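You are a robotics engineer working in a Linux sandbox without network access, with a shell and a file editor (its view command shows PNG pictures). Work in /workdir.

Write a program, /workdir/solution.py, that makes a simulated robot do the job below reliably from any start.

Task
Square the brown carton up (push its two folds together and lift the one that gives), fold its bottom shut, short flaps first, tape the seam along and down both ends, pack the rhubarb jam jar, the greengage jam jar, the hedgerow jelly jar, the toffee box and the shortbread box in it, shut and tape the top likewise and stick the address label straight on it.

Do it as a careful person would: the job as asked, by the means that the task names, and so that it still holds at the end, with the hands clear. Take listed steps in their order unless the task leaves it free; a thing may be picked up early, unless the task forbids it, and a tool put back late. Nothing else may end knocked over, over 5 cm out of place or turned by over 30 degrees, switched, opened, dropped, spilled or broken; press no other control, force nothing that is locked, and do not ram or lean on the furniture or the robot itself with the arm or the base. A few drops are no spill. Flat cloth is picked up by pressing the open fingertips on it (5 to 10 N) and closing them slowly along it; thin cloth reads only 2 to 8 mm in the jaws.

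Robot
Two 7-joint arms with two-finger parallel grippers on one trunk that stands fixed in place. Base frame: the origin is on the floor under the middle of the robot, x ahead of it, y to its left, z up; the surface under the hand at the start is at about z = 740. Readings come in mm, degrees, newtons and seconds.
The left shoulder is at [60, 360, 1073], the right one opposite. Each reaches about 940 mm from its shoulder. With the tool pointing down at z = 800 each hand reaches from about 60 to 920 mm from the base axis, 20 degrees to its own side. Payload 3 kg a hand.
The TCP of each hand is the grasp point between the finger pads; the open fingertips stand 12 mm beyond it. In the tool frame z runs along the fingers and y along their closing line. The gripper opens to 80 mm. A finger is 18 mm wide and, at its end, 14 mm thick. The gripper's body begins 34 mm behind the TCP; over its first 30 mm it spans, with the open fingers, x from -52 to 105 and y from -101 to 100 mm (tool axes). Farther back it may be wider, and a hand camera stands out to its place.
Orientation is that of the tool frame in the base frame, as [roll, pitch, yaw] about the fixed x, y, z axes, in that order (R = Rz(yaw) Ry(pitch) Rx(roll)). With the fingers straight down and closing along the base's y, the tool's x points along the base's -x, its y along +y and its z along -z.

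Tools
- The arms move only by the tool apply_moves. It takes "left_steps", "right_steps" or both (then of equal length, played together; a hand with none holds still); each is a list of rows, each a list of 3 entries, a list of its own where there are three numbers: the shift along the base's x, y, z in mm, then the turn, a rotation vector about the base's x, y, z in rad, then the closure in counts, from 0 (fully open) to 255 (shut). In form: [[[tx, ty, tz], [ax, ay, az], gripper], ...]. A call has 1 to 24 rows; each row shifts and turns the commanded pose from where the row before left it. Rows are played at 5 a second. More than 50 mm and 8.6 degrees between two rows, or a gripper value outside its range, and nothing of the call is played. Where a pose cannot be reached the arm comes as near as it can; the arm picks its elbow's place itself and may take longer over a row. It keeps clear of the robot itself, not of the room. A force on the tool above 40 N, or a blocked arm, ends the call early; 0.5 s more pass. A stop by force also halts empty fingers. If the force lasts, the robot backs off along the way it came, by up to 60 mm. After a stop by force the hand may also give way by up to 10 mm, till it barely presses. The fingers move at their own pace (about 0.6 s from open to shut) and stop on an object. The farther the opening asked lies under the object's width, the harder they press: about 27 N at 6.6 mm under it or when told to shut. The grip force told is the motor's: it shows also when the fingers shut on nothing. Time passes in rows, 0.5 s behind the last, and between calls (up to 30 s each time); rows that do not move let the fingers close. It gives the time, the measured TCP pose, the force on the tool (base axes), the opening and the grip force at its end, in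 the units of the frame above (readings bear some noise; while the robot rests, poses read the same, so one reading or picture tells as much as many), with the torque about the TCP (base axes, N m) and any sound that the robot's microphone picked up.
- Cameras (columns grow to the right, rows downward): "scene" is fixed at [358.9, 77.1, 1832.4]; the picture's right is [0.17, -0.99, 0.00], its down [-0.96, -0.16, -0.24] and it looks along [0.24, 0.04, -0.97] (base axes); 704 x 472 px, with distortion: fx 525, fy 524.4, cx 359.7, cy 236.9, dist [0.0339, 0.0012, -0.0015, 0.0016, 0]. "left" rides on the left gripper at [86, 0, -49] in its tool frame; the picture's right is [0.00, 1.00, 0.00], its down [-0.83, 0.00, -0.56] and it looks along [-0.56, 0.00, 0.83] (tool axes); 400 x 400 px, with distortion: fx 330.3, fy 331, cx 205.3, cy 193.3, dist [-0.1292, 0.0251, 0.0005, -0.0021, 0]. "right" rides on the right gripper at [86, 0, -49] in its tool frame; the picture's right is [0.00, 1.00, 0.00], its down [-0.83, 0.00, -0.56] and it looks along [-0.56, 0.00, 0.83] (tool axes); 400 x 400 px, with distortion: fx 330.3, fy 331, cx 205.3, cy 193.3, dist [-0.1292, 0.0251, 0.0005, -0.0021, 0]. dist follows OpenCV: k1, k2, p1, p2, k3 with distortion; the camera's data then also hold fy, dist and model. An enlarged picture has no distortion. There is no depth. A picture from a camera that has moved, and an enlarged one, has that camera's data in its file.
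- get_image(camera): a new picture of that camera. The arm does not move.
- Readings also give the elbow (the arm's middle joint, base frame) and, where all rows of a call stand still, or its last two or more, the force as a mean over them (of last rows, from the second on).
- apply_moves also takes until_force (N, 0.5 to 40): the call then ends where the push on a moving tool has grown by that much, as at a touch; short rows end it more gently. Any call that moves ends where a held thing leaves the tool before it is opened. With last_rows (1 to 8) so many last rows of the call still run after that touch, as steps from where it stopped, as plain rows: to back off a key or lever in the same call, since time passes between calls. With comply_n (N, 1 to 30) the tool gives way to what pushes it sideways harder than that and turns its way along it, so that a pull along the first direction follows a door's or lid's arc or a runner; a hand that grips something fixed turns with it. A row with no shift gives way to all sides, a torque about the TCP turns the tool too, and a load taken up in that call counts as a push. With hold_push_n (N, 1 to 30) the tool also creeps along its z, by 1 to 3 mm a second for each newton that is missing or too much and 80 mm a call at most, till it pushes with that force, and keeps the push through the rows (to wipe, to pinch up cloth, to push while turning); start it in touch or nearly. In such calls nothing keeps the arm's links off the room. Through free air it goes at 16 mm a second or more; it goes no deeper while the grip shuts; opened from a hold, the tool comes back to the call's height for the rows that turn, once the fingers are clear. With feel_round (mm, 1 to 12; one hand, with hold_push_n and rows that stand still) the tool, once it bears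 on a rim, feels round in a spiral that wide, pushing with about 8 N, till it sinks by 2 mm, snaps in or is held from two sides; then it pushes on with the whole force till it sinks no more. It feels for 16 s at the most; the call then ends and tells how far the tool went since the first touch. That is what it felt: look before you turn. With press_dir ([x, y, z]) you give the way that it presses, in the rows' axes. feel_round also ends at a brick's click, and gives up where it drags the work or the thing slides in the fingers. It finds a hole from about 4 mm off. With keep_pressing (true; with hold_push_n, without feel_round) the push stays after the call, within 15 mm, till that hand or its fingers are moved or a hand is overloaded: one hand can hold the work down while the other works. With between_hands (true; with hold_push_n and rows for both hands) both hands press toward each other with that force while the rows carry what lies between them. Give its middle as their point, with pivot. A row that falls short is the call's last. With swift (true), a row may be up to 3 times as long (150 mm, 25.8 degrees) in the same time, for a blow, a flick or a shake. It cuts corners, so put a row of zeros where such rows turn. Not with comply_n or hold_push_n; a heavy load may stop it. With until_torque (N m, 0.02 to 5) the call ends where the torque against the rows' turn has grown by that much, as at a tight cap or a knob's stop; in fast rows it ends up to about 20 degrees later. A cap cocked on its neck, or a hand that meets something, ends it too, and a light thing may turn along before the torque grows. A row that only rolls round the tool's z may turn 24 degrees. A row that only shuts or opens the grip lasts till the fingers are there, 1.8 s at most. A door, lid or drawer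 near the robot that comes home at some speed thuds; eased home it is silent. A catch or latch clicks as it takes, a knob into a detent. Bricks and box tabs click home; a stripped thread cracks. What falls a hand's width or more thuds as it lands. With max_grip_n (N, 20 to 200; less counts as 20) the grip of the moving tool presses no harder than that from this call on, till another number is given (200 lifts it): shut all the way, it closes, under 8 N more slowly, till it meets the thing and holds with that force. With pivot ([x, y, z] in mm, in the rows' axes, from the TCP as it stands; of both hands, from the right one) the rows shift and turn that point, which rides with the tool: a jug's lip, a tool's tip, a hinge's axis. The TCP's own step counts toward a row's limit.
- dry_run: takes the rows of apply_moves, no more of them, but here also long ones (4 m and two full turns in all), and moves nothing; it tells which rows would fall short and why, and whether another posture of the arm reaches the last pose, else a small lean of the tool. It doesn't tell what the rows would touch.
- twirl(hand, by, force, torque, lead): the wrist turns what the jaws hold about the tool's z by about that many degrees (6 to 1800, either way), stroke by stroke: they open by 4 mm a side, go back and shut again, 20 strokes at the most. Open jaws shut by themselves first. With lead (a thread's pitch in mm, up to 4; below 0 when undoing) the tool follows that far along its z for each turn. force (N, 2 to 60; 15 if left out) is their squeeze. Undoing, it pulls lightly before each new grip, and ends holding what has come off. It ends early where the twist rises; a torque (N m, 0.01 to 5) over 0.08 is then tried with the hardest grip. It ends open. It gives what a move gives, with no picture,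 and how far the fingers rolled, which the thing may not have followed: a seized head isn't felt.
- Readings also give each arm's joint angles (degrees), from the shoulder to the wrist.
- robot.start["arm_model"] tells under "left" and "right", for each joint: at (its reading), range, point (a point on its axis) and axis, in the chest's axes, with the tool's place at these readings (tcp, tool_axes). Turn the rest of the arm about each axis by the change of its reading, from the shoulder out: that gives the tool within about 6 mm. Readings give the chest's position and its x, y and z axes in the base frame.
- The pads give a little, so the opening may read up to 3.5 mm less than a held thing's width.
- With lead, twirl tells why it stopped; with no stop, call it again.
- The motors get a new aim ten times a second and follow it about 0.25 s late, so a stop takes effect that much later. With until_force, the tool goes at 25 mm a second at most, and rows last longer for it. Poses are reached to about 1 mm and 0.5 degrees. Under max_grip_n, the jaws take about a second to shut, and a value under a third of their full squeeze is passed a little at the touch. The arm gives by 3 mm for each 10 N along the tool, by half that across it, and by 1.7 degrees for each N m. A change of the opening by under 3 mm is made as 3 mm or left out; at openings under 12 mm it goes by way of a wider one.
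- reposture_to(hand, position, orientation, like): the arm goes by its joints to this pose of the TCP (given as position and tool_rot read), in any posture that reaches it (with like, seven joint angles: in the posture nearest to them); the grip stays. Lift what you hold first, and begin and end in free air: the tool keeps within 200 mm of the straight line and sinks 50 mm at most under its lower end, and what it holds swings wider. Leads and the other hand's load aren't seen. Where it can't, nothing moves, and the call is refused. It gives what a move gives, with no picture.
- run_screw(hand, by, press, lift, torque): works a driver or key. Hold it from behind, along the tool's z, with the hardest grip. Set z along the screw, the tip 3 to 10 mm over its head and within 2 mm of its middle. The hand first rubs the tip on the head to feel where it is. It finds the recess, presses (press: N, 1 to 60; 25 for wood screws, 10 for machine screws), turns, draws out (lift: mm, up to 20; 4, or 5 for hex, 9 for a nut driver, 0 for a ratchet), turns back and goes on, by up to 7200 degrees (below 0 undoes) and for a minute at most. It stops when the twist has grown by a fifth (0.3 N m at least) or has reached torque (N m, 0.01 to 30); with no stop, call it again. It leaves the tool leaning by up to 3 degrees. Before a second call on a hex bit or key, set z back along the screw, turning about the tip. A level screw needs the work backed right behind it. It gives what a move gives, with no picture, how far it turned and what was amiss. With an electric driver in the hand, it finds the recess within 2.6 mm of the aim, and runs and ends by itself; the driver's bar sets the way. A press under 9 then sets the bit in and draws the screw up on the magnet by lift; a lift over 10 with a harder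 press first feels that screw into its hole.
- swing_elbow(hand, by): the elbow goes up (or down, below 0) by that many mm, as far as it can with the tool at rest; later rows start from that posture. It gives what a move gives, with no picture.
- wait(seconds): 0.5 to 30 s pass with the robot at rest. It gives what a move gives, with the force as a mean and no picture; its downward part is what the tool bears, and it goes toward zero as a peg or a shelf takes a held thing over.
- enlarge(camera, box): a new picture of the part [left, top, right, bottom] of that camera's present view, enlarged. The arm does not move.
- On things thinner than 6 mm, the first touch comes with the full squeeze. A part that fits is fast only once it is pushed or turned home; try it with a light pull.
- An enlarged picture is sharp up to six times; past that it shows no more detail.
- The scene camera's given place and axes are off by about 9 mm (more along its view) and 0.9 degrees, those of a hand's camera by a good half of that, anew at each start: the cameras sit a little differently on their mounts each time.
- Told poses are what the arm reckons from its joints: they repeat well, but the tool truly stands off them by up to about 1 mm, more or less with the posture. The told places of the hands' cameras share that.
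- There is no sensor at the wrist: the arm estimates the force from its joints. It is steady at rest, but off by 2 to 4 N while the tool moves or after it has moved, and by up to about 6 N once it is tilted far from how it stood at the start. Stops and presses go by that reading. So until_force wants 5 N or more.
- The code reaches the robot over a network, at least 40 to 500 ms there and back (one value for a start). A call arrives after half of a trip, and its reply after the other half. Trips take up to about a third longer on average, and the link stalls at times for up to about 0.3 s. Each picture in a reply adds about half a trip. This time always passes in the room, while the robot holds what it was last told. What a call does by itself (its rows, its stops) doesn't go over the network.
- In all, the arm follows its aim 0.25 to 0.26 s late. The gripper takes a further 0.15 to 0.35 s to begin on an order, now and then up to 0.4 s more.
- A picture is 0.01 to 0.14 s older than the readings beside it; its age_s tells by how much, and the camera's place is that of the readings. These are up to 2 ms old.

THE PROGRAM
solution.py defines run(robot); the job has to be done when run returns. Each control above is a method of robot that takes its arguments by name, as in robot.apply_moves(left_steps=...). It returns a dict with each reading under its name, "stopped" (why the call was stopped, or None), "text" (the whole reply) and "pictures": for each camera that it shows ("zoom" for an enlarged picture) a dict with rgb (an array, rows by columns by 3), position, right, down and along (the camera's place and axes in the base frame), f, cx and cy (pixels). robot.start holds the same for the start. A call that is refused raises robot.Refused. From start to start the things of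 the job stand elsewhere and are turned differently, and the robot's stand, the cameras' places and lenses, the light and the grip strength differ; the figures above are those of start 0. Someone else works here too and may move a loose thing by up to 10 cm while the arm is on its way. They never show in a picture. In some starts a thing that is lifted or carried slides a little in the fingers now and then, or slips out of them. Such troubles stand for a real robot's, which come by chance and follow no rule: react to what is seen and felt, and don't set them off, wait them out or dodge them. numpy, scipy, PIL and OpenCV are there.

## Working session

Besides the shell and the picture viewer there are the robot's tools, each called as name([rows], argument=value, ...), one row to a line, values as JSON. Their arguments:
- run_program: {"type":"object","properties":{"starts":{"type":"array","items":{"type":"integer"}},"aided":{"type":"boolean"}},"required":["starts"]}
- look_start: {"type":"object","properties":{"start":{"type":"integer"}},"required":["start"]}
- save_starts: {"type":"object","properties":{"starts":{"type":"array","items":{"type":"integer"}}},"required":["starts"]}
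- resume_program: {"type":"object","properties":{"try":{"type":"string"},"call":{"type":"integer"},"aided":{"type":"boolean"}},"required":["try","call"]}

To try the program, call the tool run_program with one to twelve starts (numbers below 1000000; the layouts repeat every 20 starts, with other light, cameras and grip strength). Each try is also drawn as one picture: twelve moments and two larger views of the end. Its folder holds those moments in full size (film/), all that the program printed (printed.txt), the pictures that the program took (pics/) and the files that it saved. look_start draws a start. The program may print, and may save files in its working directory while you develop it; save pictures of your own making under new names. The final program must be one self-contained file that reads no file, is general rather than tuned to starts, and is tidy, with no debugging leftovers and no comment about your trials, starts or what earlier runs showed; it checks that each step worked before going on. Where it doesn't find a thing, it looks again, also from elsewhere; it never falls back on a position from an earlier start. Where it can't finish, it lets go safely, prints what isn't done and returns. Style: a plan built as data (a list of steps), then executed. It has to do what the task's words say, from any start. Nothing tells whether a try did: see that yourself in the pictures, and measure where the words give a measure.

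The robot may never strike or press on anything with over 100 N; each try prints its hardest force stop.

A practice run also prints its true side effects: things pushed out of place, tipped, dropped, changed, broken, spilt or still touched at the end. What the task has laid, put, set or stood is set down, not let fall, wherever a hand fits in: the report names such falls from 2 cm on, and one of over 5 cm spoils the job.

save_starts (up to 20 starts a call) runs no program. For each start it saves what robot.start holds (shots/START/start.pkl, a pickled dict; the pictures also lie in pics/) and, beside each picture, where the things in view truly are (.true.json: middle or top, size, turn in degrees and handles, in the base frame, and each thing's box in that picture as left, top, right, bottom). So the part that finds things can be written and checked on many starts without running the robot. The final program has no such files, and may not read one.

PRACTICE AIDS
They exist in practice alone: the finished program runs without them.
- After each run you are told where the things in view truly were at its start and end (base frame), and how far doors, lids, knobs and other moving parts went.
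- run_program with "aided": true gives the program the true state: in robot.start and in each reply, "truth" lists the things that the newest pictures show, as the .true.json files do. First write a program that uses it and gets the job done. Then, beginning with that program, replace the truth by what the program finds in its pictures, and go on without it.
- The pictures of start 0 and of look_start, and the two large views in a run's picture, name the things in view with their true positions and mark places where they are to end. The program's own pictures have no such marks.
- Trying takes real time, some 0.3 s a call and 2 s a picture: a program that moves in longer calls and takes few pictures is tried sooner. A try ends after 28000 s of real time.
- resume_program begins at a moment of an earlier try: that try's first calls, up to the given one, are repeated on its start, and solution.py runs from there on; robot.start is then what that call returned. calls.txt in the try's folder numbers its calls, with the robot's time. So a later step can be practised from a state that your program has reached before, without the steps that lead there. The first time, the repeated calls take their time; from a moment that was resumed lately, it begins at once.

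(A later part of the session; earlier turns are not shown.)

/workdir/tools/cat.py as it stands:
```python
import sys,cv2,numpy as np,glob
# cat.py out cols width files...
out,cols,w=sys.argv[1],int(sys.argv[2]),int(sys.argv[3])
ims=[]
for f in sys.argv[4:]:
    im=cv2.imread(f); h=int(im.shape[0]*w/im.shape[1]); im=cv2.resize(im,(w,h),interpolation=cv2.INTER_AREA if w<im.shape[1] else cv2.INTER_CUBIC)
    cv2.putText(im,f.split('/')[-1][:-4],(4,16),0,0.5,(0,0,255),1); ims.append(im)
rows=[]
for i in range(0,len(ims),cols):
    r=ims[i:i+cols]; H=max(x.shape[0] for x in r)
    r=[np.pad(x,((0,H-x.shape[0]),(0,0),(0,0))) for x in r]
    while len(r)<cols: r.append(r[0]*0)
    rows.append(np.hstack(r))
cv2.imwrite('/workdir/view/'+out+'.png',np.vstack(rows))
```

View /workdir/runs/093_start114/film.png

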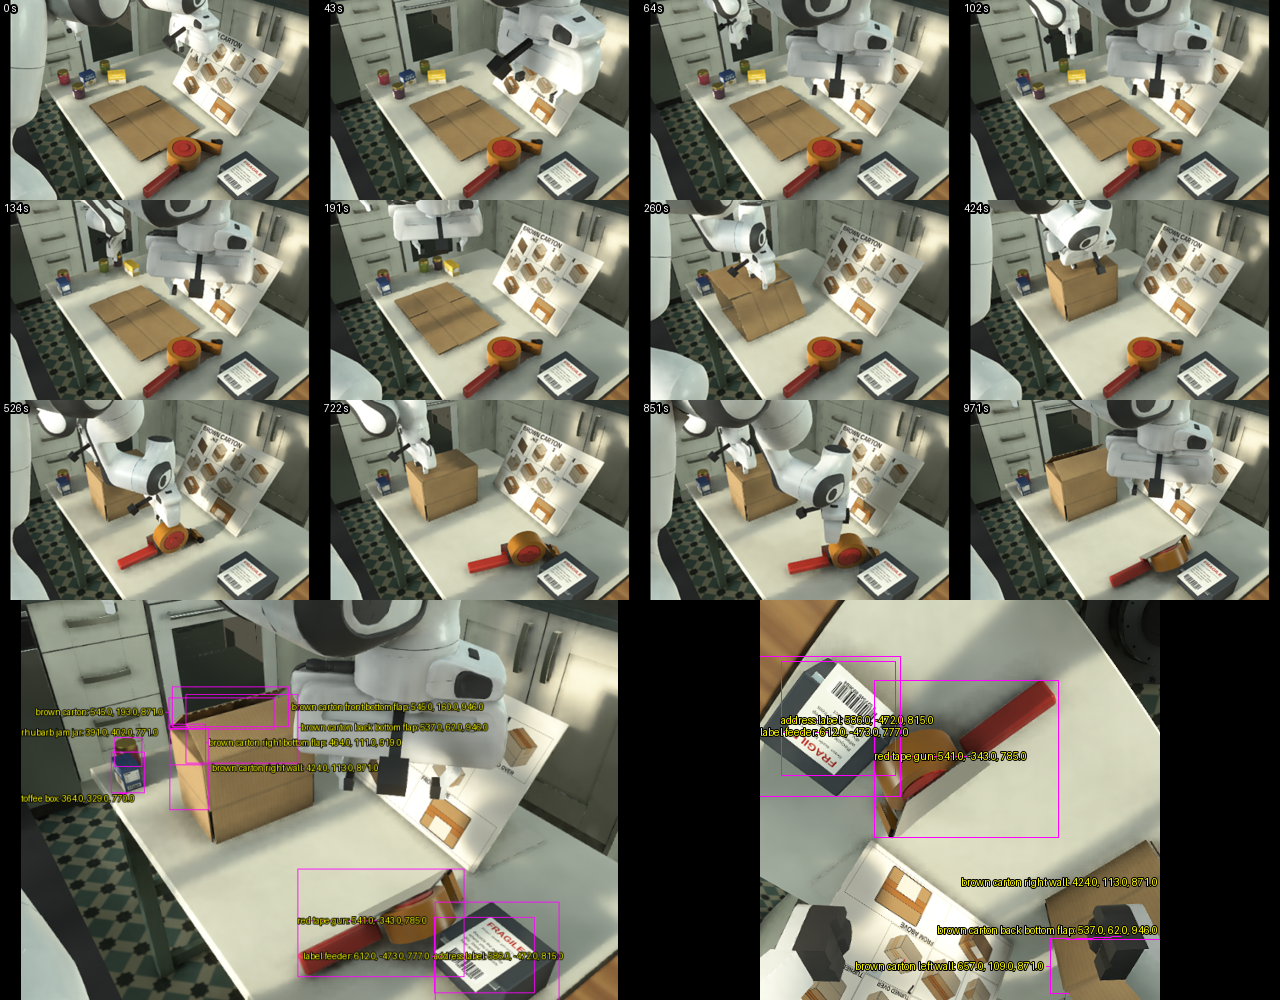

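```bash
cd /workdir && ls runs/093_start114 runs/093_start114/film && ls runs/093_start114/pics | grep png | tr '\n' ' ' && sed -n 150,442p runs/093_start114/calls.txt | cut -c1-200 | head -150
```

```text
runs/093_start114:
calls.txt
film
film.png
pics
printed.txt
solution.py

runs/093_start114/film:
00_0s.png
01_43s.png
02_64s.png
03_102s.png
04_134s.png
05_191s.png
06_260s.png
07_424s.png
08_526s.png
09_722s.png
10_851s.png
11_971s.png
000_left.png 000_right.png 000_scene.png 002_left.png 003_right.png 006_left.png 007_right.png 012_left.png 015_left.png 017_left.png 021_right.png 024_right.png 026_right.png 032_left.png 035_left.png 037_left.png 040_left.png 042_left.png 044_left.png 056_left.png 058_left.png 070_left.png 072_left.png 084_left.png 087_left.png 097_left.png 102_left.png 105_right.png 113_left.png 117_right.png 129_left.png 133_right.png 137_left.png 140_right.png 160_left.png 164_right.png 178_left.png 182_right.png 192_left.png 195_right.png 206_left.png 209_right.png 222_right.png 225_right.png 228_right.png 242_right.png 246_right.png 248_right.png 250_right.png 256_right.png 259_right.png 265_right.png 267_right.png 274_right.png 276_right.png 282_right.png 285_right.png 291_right.png 293_right.png 303_right.png 306_right.png 308_right.png 310_right.png 317_right.png 319_right.png 325_right.png 327_right.png 334_right.png 336_right.png 342_right.png 344_right.png 351_right.png 353_right.png 362_right.png 365_right.png 368_right.png 370_right.png 376_right.png 378_right.png 384_right.png 386_right.png 393_right.png 395_right.png 401_right.png 403_right.png 410_right.png 412_right.png 421_right.png 424_right.png 426_right.png 428_right.png 435_right.png 437_right.png 446_right.png 449_right.png 451_right.png 453_right.png 463_right.png 466_right.png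 468_right.png 470_right.png 479_right.png 483_right.png 485_right.png 487_right.png 150 313.1 s apply_moves
151 318.6 s apply_moves
152 320.4 s apply_moves
153 351.1 s wait
154 353.3 s apply_moves
155 354.8 s apply_moves
156 357.2 s reposture_to
157 358.0 s apply_moves
158 358.2 s get_image
159 360.6 s reposture_to
160 361.4 s apply_moves
161 361.5 s get_image
162 365.1 s apply_moves
163 368.1 s apply_moves
164 369.4 s apply_moves
165 374.8 s apply_moves
166 375.8 s apply_moves
167 377.0 s apply_moves
168 378.6 s apply_moves
169 381.2 s reposture_to
170 382.5 s apply_moves
171 382.6 s get_image
172 384.3 s reposture_to
173 385.2 s apply_moves
174 385.3 s get_image
175 388.3 s apply_moves
176 393.3 s apply_moves
177 424.0 s wait
178 426.2 s apply_moves
179 427.6 s apply_moves
180 431.5 s apply_moves
181 434.9 s apply_moves
182 436.1 s apply_moves
183 437.0 s apply_moves
184 439.1 s reposture_to
185 439.9 s apply_moves
186 440.1 s get_image
187 442.8 s reposture_to
188 443.7 s apply_moves
189 443.8 s get_image
190 448.9 s apply_moves
191 449.2 s get_image
192 450.6 s apply_moves
193 453.0 s apply_moves
194 454.5 s apply_moves
195 455.7 s apply_moves
196 458.7 s apply_moves
197 460.8 s apply_moves
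198 462.4 s reposture_to
199 464.0 s apply_moves
200 464.9 s apply_moves
201 466.5 s apply_moves
202 467.3 s apply_moves
203 469.8 s reposture_to
204 470.7 s apply_moves
205 470.8 s get_image
206 472.8 s reposture_to
207 473.7 s apply_moves
208 473.8 s get_image
209 478.8 s apply_moves
210 478.9 s get_image
211 480.9 s apply_moves
212 481.0 s get_image
213 486.7 s apply_moves
214 489.8 s apply_moves
215 492.6 s apply_moves
216 494.4 s apply_moves
217 497.2 s apply_moves
218 497.4 s get_image
219 499.3 s apply_moves
220 499.5 s get_image
221 504.6 s apply_moves
222 507.7 s apply_moves
223 510.7 s apply_moves
224 512.5 s apply_moves
225 515.4 s apply_moves
226 515.5 s get_image
227 517.6 s apply_moves
228 517.7 s get_image
229 523.1 s apply_moves
230 526.1 s apply_moves
231 528.8 s apply_moves
232 530.6 s apply_moves
233 533.5 s apply_moves
234 533.6 s get_image
235 535.6 s apply_moves
236 535.7 s get_image
237 541.1 s apply_moves
238 544.1 s apply_moves
239 547.0 s apply_moves
240 549.0 s apply_moves
241 551.8 s apply_moves
242 552.0 s get_image
243 553.9 s apply_moves
244 554.0 s get_image
245 559.4 s apply_moves
246 562.4 s apply_moves
247 565.0 s apply_moves
248 566.9 s apply_moves
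249 569.7 s apply_moves
250 569.9 s get_image
251 571.8 s apply_moves
252 572.0 s get_image
253 577.3 s apply_moves
254 580.4 s apply_moves
255 583.2 s apply_moves
256 585.0 s apply_moves
257 586.3 s apply_moves
258 587.3 s apply_moves
259 590.3 s reposture_to
260 591.9 s apply_moves
261 592.1 s get_image
262 594.8 s reposture_to
263 595.7 s apply_moves
264 595.8 s get_image
265 600.7 s apply_moves
266 600.9 s get_image
267 602.8 s apply_moves
268 602.9 s get_image
269 608.4 s apply_moves
270 611.4 s apply_moves
271 614.0 s apply_moves
272 615.9 s apply_moves
273 618.9 s apply_moves
274 619.0 s get_image
275 621.0 s apply_moves
276 621.1 s get_image
277 626.7 s apply_moves
278 629.7 s apply_moves
279 632.4 s apply_moves
280 634.2 s apply_moves
281 637.1 s apply_moves
282 637.2 s get_image
283 639.2 s apply_moves
284 639.3 s get_image
285 644.7 s apply_moves
286 647.7 s apply_moves
287 650.4 s apply_moves
288 652.2 s apply_moves
289 655.1 s apply_moves
290 655.2 s get_image
291 657.1 s apply_moves
292 657.3 s get_image
293 662.7 s apply_moves
294 665.7 s apply_moves
295 668.4 s apply_moves
296 670.2 s apply_moves
297 673.0 s apply_moves
298 673.2 s get_image
299 675.1 s apply_moves
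```

```bash
cd /workdir && rm -f view/out.png && P=runs/093_start114/pics && python3 tools/cat.py out 6 260 $P/225_right.png $P/228_right.png $P/242_right.png $P/246_right.png $P/248_right.png $P/250_right.png $P/256_right.png $P/259_right.png $P/265_right.png $P/267_right.png $P/274_right.png $P/276_right.png $P/282_right.png $P/285_right.png $P/291_right.png $P/293_right.png $P/308_right.png $P/310_right.png $P/325_right.png $P/327_right.png $P/384_right.png $P/386_right.png $P/426_right.png $P/428_right.png; cat src/20_things.py | sed -n 60,142p
```

```text
def jar():
    on = np.vstack([ring(19, [62], count=12), ring(9, [62], count=4)])
    return Shape("gold", lambda: [ring(22.7, [52, 62])], 9, on, ring(32, [62], count=16), [0])


def packet(colour, half, height):
    solid = lattice([-half, half], [-20, 20], [0, height])
    on = lattice(span(5 - half, half - 5, 10), [-14, -6, 6, 14], [height])
    return Shape(colour, lambda: [solid], height - 1, on, border(half + 7, 27, height), span(-90, 80, 10))


def perched(shape, height):
    """A good's shape when it stands about this high over the table; the parameter is the true height."""
    return shape._replace(solids=lambda height: [solid + height * Z for solid in shape.solids()],
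                          on=shape.on + height * Z, off=shape.off + height * Z)


def tape_gun():
    """The gun on its side plate: x runs along the handle to the nose, the roll lies toward +y."""
    solids = [lattice([-152, -21], [-26.5, -5.5], [12, 46]), ring(38, [54, 55], HUB)]
    on = np.vstack([lattice(span(-145, -30, 8), [-16], [46]), ring(28, [55], HUB, 16)])
    off = np.vstack([lattice(span(-145, -30, 16), [-40, 8], [46]), ring(47, [55], HUB, 16)])
    return Shape("red", lambda: solids, 0, on, off, span(-180, 174, 6))


def overturned_gun():
    """The gun with its side plate up, which hides the handle's front and most of the hub; the roll lies toward -y."""
    solids = [lattice([-152, -45], [5.5, 26.5], [12, 46])]
    on = np.vstack([lattice(span(-145, -55, 10), [16], [46]), lattice(span(24, 54, 6), [-37], [55])])
    off = np.vstack([lattice([-145, -100, -55], [-8, 40], [46]), lattice([-168, -20, 10, 40], [16], [52])])
    return Shape("red", lambda: solids, 0, on, off, span(-180, 174, 6))


def gun_handle():
    """The handle alone, round its middle, whichever of its sides is up."""
    on, off = lattice(span(-56, 56, 8), [0], [40]), lattice(span(-56, 56, 16), [-34, 34], [40])
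    return Shape("red", None, 0, on, off, span(-90, 84, 6))


def upright_roll():
    """The top of the roll, round its middle, when the gun stands on its edge."""
    def arc(sideways):
        angles, y = lattice(span(-60, 60, 15), sideways).T
        return np.column_stack([55 * sin(angles), y, 60 + 55 * cos(angles)])
    return Shape("tape", None, 0, arc([-14, 0, 14]), arc([-36, 36]), span(-90, 80, 10))


def address_label(height):
    solid = lattice([-57, 57], [-38, 38], [height])
    return Shape("white", lambda: [solid], 0, border(53, 34, height, 8), border(62, 43, height, 8), span(-24, 24, 3))


def label_feeder():
    """The feeder, known by the dark top that shows round the label; the origin is the label's middle."""
    on = np.vstack([lattice(span(-20, 75, 12), [-50, 50], [FEEDER]), lattice([66, 78], span(-48, 48, 12), [FEEDER])])
    off = np.vstack([lattice(span(-50, 50, 12), [-33, 0, 33], [FEEDER]), lattice([98], span(-60, 60, 15), [FEEDER])])
    return Shape("dark", None, 0, on, off, span(-30, 30, 6))


def leaflet():
    """The leaning leaflet, known by its drawings; the origin is the middle of its front edge."""
    def sheet(points):
        return np.array([[up * cos(63), across, up * sin(63)] for across, up in points])
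    drawings = [(y + dy, 48 + up) for y in (102, -103) for dy, up in ((-28, 0), (28, 0), (0, 24))]
    drawings += [(y + dy, 140) for y in (150, 50, -50) for dy in (-18, 18)]
    drawings += [(y, 228) for y in (150, 50, -50, -150)]
    paper = [(y, 45) for y in (-190, -170, -35, 0, 35, 170, 190)] + [(y, 140) for y in (-180, -150, -120)]
    paper += [(y, up) for y in (-100, 0, 100) for up in (0, 98, 185)]
    return Shape("ink", None, 0, sheet(drawings), sheet(paper), span(-24, 24, 3))


# tint: the colour of a jar's jam; half: half length; width: what the fingers span; slot: its place in
# the carton; offset: how far off its middle a box is taken, so that the finger goes between two jars.
Good = namedtuple("Good", "name shape tint height half width slot offset")
GOODS = [Good("rhubarb jam jar", jar(), (0.36, -0.04), 62, 25, 50, (-66, 24), 0),
         Good("greengage jam jar", jar(), (-0.05, 0.30), 62, 25, 50, (66, 24), 0),
         Good("hedgerow jelly jar", jar(), (0.06, -0.03), 62, 25, 50, (0, 24), 0),
         Good("toffee box", packet("blue", 30, 60), None, 60, 30, 40, (-47, -28), 14),
         Good("shortbread box", packet("yellow", 40, 55), None, 55, 40, 40, (46, -28), 13)]
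```

View /workdir/view/out.png

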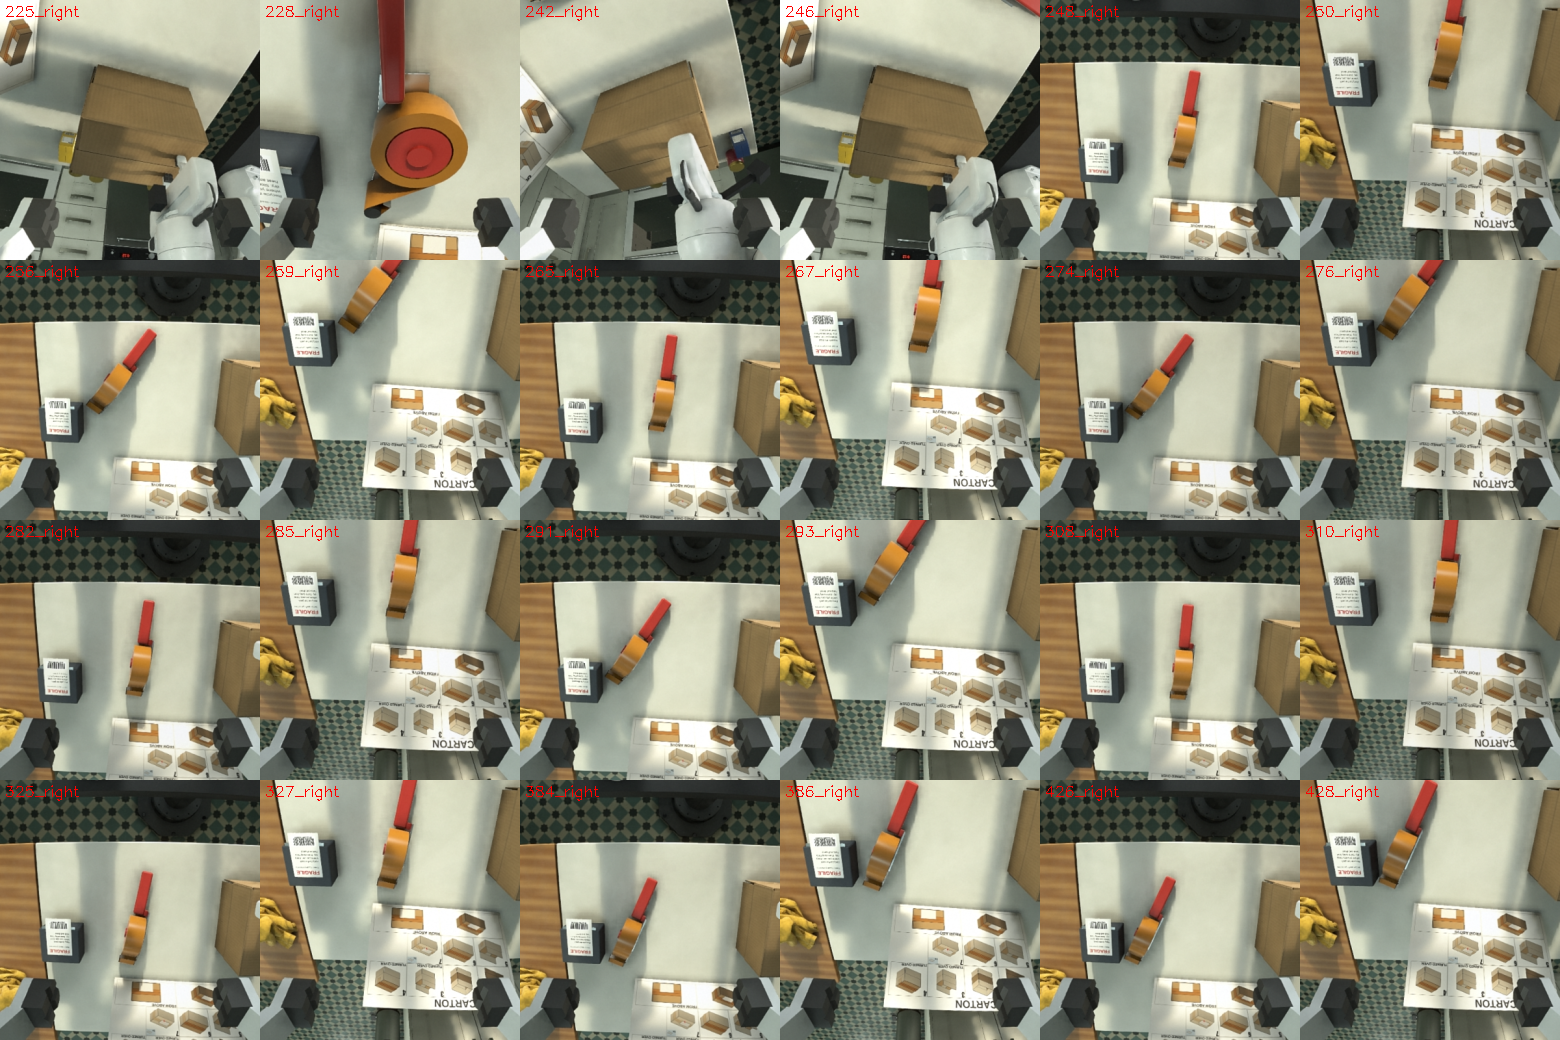

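```bash
cd /workdir && ls -t dev/exp*.py | head -8 && cat $(ls -t dev/exp*.py | head -3) && cat src/9_dev.py && grep -n "def search" -A32 src/30_vision.py && grep -n "def around" -A6 src/*.py && grep -n "^HUB\|HUB =" src/*.py; grep -n "def overlook" -A22 src/*.py
```

```text
dev/exp_deep.py
dev/exp_cut.py
dev/exp_gundrop2.py
dev/exp_gundrop.py
dev/exp_pivot.py
dev/exp_label.py
dev/exp_drop.py
dev/exp_wall2.py
_feel = Roller.feel
def feel(self, x, z, facing, lean):
    _feel(self, x, z, facing, lean)
    import os
    if facing == 180 and os.getcwd().endswith('102'): self.lever -= 4 * (X @ gun_axes(75))
Roller.feel = feel
def xlog(roller, tag, heard):
    a = roller.arms; h = a.measured('right'); t = a.robot.T['red tape gun']
    R = a.robot.T['red tape gun']; u = np.subtract(t['centre'], t['handles'][0]); 
    log('  X', tag, 'F', a.force('right'), 'My %.2f' % a.reading['right_moment'][1], 'w', h.opening, 'lag', a.aim['right'].p - h.p, 'gun', (np.array(t['centre']) - TABLE - h.p) @ h.R,
        'ang %.1f' % np.degrees(np.arctan2(u[0], -u[2])), 'foot', t['foot_top_z'][0] - 740, 'cx', a.robot.T['right wall']['centre'][0], heard)
def end_tape(roller, tail):
    old = [(l, 7) for l in (50, 45, 42, 39, 36, 33, 30)]
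    new = [(l, p) for l, p in ((55, 12), (50, 12.5), (47, 13), (44, 13), (41, 13.5), (38, 14), (35, 14))]
    for extra, seq in ((4, old), (4, new), (8, new), (0, new), (0, old)):
        lever = roller.lever.copy()
        roller.feel(-OUTER_L, -12, 180, 75)
        roller.lever -= extra * (X @ gun_axes(75))
        xlog(roller, f'down {extra}', roller.roll((-OUTER_L, -12, 180, 75, 11), (-OUTER_L, -tail, 180, 72, 12), step=5))
        for lean, press in seq:
            heard = roller.roll((-OUTER_L, -tail, 180, lean, press), step=6, sweep=2)
            xlog(roller, str((lean, press)), heard)
        xlog(roller, 'off', roller.roll((-OUTER_L, -tail, 180, lean, 0, 20), step=6))
        roller.lever = lever
        xlog(roller, 'back', roller.roll((-OUTER_L, -12, 180, 75, 0, 12), step=10, sweep=5))
    raise StopIteration
def gunlog(job, tag):
    spy = job.arms.robot; t = spy.T['red tape gun']
    yaw = np.degrees(np.arctan2(*(np.subtract(t['centre'], t['handles'][0])[[1, 0]])))
    log('  GUN', tag, f0(np.subtract(t['centre'], TABLE)), 'yaw %.0f' % (yaw - (10.5 if t['tilt'] < 90 else -10.5)), 'tilt', t['tilt'], 'z', f0(np.subtract(t['foot_top_z'], 740)), 'seen', spy.seen['red tape gun'], 'est', job.gun)
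_hang, _drag, _search = hang_gun_home, shove_gun, search
def hang_gun_home(job, grasp, flip): log('  HANG', local(job.gun, grasp.p), heading('right', grasp), flip); _hang(job, grasp, flip); gunlog(job, 'hung')
def shove_gun(job, *a): log('  DRAG', job.gun, *a); _drag(job, *a); gunlog(job, 'dragged')
def search(views, shape, spots, yaws=None):
    r = _search(views, shape, spots, yaws)
    if shape.colour == 'tape' or shape.colour == 'red' and len(spots) > 3000: log('   search', shape.colour, len(shape.on), r[0], '%.2f' % r[1])
    return r
def drop_trial(job, cutrow):
    arms, top = job.arms, BOTTOM_UP
    take_gun(job)
    carton = job.carton
    lifted = moved(arms.aim["right"], 100 * Z)
    if cutrow == 0:
        low = Pose(raised(lifted, 125).p + [20, 0, -10], gun_axes(90) @ down(), SHUT)
        try:
            carry_gun(job, [lifted, raised(low, 220), low]); arms.grip('right', 60); arms.drive('right', [moved(arms.aim['right'], [-130, -25, 0])], step=140, swift=True); arms.wait(1); e = Slipped('edge')
        except Trouble as t: e = t
        log('  DROP edge', e); return free_hand(job, e)
    path = [lifted, Pose(raised(lifted, 280).p + 30 * Y, gun_axes(90) @ down(), SHUT),
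                    at(carton, Pose(np.array([160, -225, top + 200]), gun_axes(20) @ down(), SHUT))]
    play, n = arms.play, [0]
    def cutplay(tracks, options):
        tr = tracks['right']; k = cutrow - n[0]; n[0] += len(tr) - 1
        if k >= len(tr) - 1: return play(tracks, options)
        tr = tr[:k + 1] + [opened(p, 28) for p in tr[k + 1:k + 4]]
        play({'right': tr}, options); arms.play = play; arms.grip('right', 45); arms.wait(1.5); arms.grip('right', SHUT)
        raise Slipped('dropped for the test')
    arms.play = cutplay
    try: carry_gun(job, path); raise Trouble('not dropped')
    except Trouble as e:
        del arms.play; log('  DROP', cutrow, f0(arms.aim['right'].p), e)
        free_hand(job, e)
def square_up(job, attempt):
    arms = job.arms; rng = np.random.default_rng(int(abs(job.gun[0] * 1000)) + int(OPT.get('seed', 0)))
    arms.travel(300, left=aside('left')); arms.reposture('right', aside('right'))
    rows = [int(r) for r in OPT['rows'].split(',')] if 'rows' in OPT else [0, 0, 0, *rng.integers(12, 20, 3)]
    for row in rows:
        for _ in range(3):
            try: drop_trial(job, row); break
            except Trouble as e:
                log('!!', e); draw_in(job)
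                if job.held: free_hand(job, e)
        else: raise StopIteration
    fetch_gun(job)
    raise StopIteration
import pickle, os, sys, traceback, copy, time
np.set_printoptions(precision=1, suppress=True, linewidth=200)
OPT = dict(a.split('=') for a in DEV_ARGS if '=' in a)
LOG = open('log.txt', 'w', buffering=1)
def log(*a): LOG.write(" ".join(map(str, a)) + "\n")
def f0(v): return ','.join(f'{x:.0f}' for x in v)
class Spy:
    def __init__(s, robot, n):
        s._r = robot; s.n = n; s.start = robot.start; s.Refused = robot.Refused; s.T = {}; s.seen = {}; s.note(robot.start); s.step = ''
    def note(s, r):
        s.now = {t['name'].replace('brown carton ', ''): t for t in r.get('truth') or []}
        for k, t in s.now.items():
            if 'centre' in t and 'now' not in t and k != 'brown carton' and k in s.T and min(r.get(h + '_grasp_force', 0) * -1 for h in HANDS) > -8 and np.linalg.norm(np.subtract(t['centre'], s.T[k]['centre'])) > 6: log('   moved', k, f0(s.T[k]['centre']), '->', f0(t['centre']), 't%.0f' % t['tilt'], 'seen', s.seen[k])
        s.T.update(s.now)
        for k in s.now: s.seen[k] = s.n
    def state(s):
        ab = {'back': 'B', 'front': 'F', 'left': 'L', 'right': 'R', 'bottom': 'b', 'top': 't', 'flap': '', 'wall': 'w'}
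        c = s.now.get('brown carton')
        return (f"({f0(c['centre'])} y{c['yaw']:.1f} t{c['tilt']:.0f}) " if c else '') + ' '.join(f"{''.join(ab.get(w, w) for w in n.split())}{v['now']:.0f}" for n, v in sorted(s.now.items()) if 'now' in v and abs(v['now']) > 2)
    def __getattr__(s, name):
        def call(**kw):
            s.n += 1
            try: r = getattr(s._r, name)(**kw)
            except s._r.Refused as e:
                log(s.n, name, 'REFUSED', e); raise
            s.note(r)
            if 'left_position' in r and name != 'get_image':
                fr = [f for f in traceback.extract_stack()[:-1] if f.name not in ('call', 'play', 'move', 'drive', 'both', 'grip', 'travel', 'reposture', 'wait', 'roll')][-1]
                o = f'{s.n} {fr.name}:{fr.lineno} {name[:4]}'
                for h in HANDS:
                    if h + '_steps' in kw or kw.get('hand') == h:
                        o += f" |{h[0]} {f0(r[h + '_position'] - TABLE)} F{f0(r[h + '_ft_force'])} w{r[h + '_grip_width']:.0f}{('g%.0f' % r[h + '_grasp_force']) if r[h + '_grasp_force'] > 8 else ''} q{f0(r[h + '_joint angles'])}"
                        if r[h + '_grasp_force'] > 8:
                            R = Rotation.from_euler('xyz', r[h + '_tool_rot'], True).as_matrix()
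                            for k, t in ((k, t) for k, t in s.now.items() if 'centre' in t):
                                d = (np.array(t['centre']) - r[h + '_position']) @ R
                                if 'now' not in t and k != 'brown carton' and np.linalg.norm(d) < 62: o += f" <{k[:4]} {f0(d)} t{t['tilt']:.0f}>"
                log(o, s.state(), [l for l in r['text'].splitlines() if not l.startswith(('left_', 'right_', 'chest', 'truth', 'clock', 'pictures', 'stopped', 'left joints', 'right joints'))] or '', r['stopped'] or '')
            return r
        return call
_look = Arms.look
def look(self, hand):
    v = _look(self, hand); spy = self.robot; os.makedirs('views', exist_ok=True)
    pickle.dump((hand, self.reading['pictures'][hand], tuple(self.measured(hand)), self.gains[hand], dict(self.mount_error), dict(spy.T), dict(spy.seen), spy.step), open(f'views/{spy.n:03d}.pkl', 'wb'))
    return v
Arms.look = look
_fit = fit
def fit(views, shape, guess, *a, **k):
    v, q = _fit(views, shape, guess, *a, **k); log('   fit', shape.colour, np.array(guess), '->', v, (q * 100).round().astype(int)); return v, q
_droop = droop
def droop(v):
    a = _droop(v); log('   droop %.1f' % a); return a
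_loc = locate_carton
def locate_carton(job, *shapes, hands=HANDS, proper=None, complaint='the carton is not as it should be'):
    extras = shapes[0].extras
    def spy():
        if not proper: return True
        def prof(f, e, a):
            if e == 'return' and f.f_code.co_name == 'proper': log('   flaps', extras, np.array(f.f_locals['changes']))
        sys.setprofile(prof)
        try: return proper()
        finally: sys.setprofile(None)
    return _loc(job, *shapes, hands=hands, proper=spy, complaint=complaint)
_tc = tape_contrast
def tape_contrast(*a):
    c = _tc(*a); log('   tape', a[2:], (c * 100).round().astype(int)); return c
_perform, _Job, _run = perform, Job, run
def perform(job, step, attempt):
    spy = job.arms.robot; i = [s.name + str(s.arguments) for s in ALL].index(step.name + str(step.arguments))
    if i >= int(OPT.get('until', 99)): raise StopIteration
    state = {k: v for k, v in job.__dict__.items() if k not in ('arms', 'views')}
    state['anchor'] = job.anchor and tuple(job.anchor); state['held'] = job.held and (job.held[0], tuple(job.held[1]), job.held[2])
    if not os.path.exists(f'state{i}.pkl'): pickle.dump((spy.n, state, dict(aim={h: tuple(p) for h, p in job.arms.aim.items()}, gains=job.arms.gains, mount_error=job.arms.mount_error)), open(f'state{i}.pkl', 'wb'))
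    spy.step = i; log(f'== {i} {step.name} @{spy.n} t={job.arms.reading["clock"]:.0f}', 'AGAIN' if attempt else '')
    ok = _perform(job, step, attempt)
    log('   est', job.carton, 'goods', {k[:4]: (v[:2] - spy.T[k]['centre'][:2]).round().tolist() for k, v in job.goods.items() if k in spy.T})
    return ok
ALL = list(PLAN)
def Job(robot):
    first, n = 0, 0
    if 'from' in OPT:
        src, first = OPT['from'].split(':'); first = int(first)
        n, state, armstate = pickle.load(open(f'/workdir/runs/{src}/state{first}.pkl', 'rb')); first = int(OPT.get('at', first))
    job = _Job(Spy(robot, n))
    if 'from' in OPT:
        job.__dict__.update(state); job.packing = first > 15; aim = armstate.pop('aim'); job.arms.__dict__.update(armstate); job.arms.aim = {h: Pose(*p) for h, p in aim.items()}
        job.anchor = job.anchor and Pose(*job.anchor); job.held = job.held and Held(job.held[0], Pose(*job.held[1]), job.held[2])
    PLAN[:] = [s._replace(tries=min(s.tries, int(OPT.get('tries', 99)))) if s.tries <= 3 else s for s in ALL[first:]]
    PLAN[:] = [s._replace(tries=int(OPT['tape'])) if 'tape' in OPT and s.action is tape_seam else s for s in PLAN]
    return job
_print = print
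def print(s): log('!!', s); _print(s[:110])
def run(robot):
    try: _run(robot)
    except StopIteration: _print('stopped')
    except Exception: _print(traceback.format_exc()[-600:])
99:def search(views, shape, spots, yaws=None):
100-    """The place, out of these spots and yaws, where the shape matches best, and its score."""
101-    best = (-np.inf, None)
102-    shifts = np.column_stack([spots, np.zeros(len(spots))])[:, None]
103-    for yaw in shape.yaws if yaws is None else yaws:
104-        on = share(views, shape.colour, world((0, 0, yaw), shape.on) + shifts)
105-        likely = np.argsort(-on)[:200]
106-        score = on[likely] - 0.6 * share(views, shape.colour, world((0, 0, yaw), shape.off) + shifts[likely])
107-        if score.max(initial=-np.inf) > best[0]:
108-            best = (score.max(), np.append(spots[likely[score.argmax()]], yaw))
109-    return best[1], best[0]
110-
111-
112-def around(centre, reach, step):
113-    return lattice(span(-reach, reach, step), span(-reach, reach, step)) + np.asarray(centre)[:2]
114-
115-
116-def silhouette(view, solids, error=None):
117-    cover = np.zeros((CANVAS, CANVAS), np.uint8)
118-    for solid in solids:
119-        pixels = np.clip(view.project(solid, error), -3000, 3000)
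120-        cv2.fillConvexPoly(cover, cv2.convexHull(np.int32(np.rint(pixels * 16))), 1, shift=4)
121-    return cover
122-
123-
124-def card_coverage(views, solids):
125-    """The pixels of card that the solids cover, less those that are no card, not even in deep shadow."""
126-    return sum((silhouette(view, solids) * view.clear
127-                * (view.mask("card") - (1 - view.mask("brown")) * (view.level > 0.25))).sum() for view in views)
128-
129-
130-def outline(view, solids, lowest, error):
131-    """Points on the outline of the solids, as mixes of two corners, with outward image normals."""
src/30_vision.py:112:def around(centre, reach, step):
src/30_vision.py-113-    return lattice(span(-reach, reach, step), span(-reach, reach, step)) + np.asarray(centre)[:2]
src/30_vision.py-114-
src/30_vision.py-115-
src/30_vision.py-116-def silhouette(view, solids, error=None):
src/30_vision.py-117-    cover = np.zeros((CANVAS, CANVAS), np.uint8)
src/30_vision.py-118-    for solid in solids:
src/20_things.py:11:HUB = (38.5, 11)                            # the middle of the gun's roll
src/50_find.py:41:def overlook(job, spread, hands=HANDS):
src/50_find.py-42-    """Two pictures with each hand from high over the table, with the cameras this far to the side."""
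src/50_find.py-43-    views = []
src/50_find.py-44-    for slope, x, z in ((13, 360, 660), (30, 440, 590)):
src/50_find.py-45-        job.arms.travel(300, **{hand: camera_pose([x, SIDE[hand] * spread, z], 0, slope, 0) for hand in hands})
src/50_find.py-46-        views += [job.arms.look(hand) for hand in hands]
src/50_find.py-47-    return views
src/50_find.py-48-
src/50_find.py-49-
src/50_find.py-50-def survey(job, attempt):
src/50_find.py-51-    """Find the table's edges and, roughly, the flat carton."""
src/50_find.py-52-    job.views += overlook(job, (250, 320, 200)[attempt])
src/50_find.py-53-    edges = table_edges(job.views)
src/50_find.py-54-    require(edges, "the table is not in sight")
src/50_find.py-55-    job.front, job.left_edge = edges
src/50_find.py-56-    job.carton, score = search(job.views, flat_carton(), table_spots(job, 750, 200, 12))
src/50_find.py-57-    require(score > 0.6, "the flat carton is not in sight")
src/50_find.py-58-
src/50_find.py-59-
src/50_find.py-60-def calibrate(job, attempt):
src/50_find.py-61-    """Find how the hand cameras sit on their mounts, from several views of the flat carton."""
src/50_find.py-62-    arms, views = job.arms, []
src/50_find.py-63-    wide = {hand: Pose(np.array([450.0, SIDE[hand] * 450, 410]), down(), OPEN) for hand in HANDS}
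```

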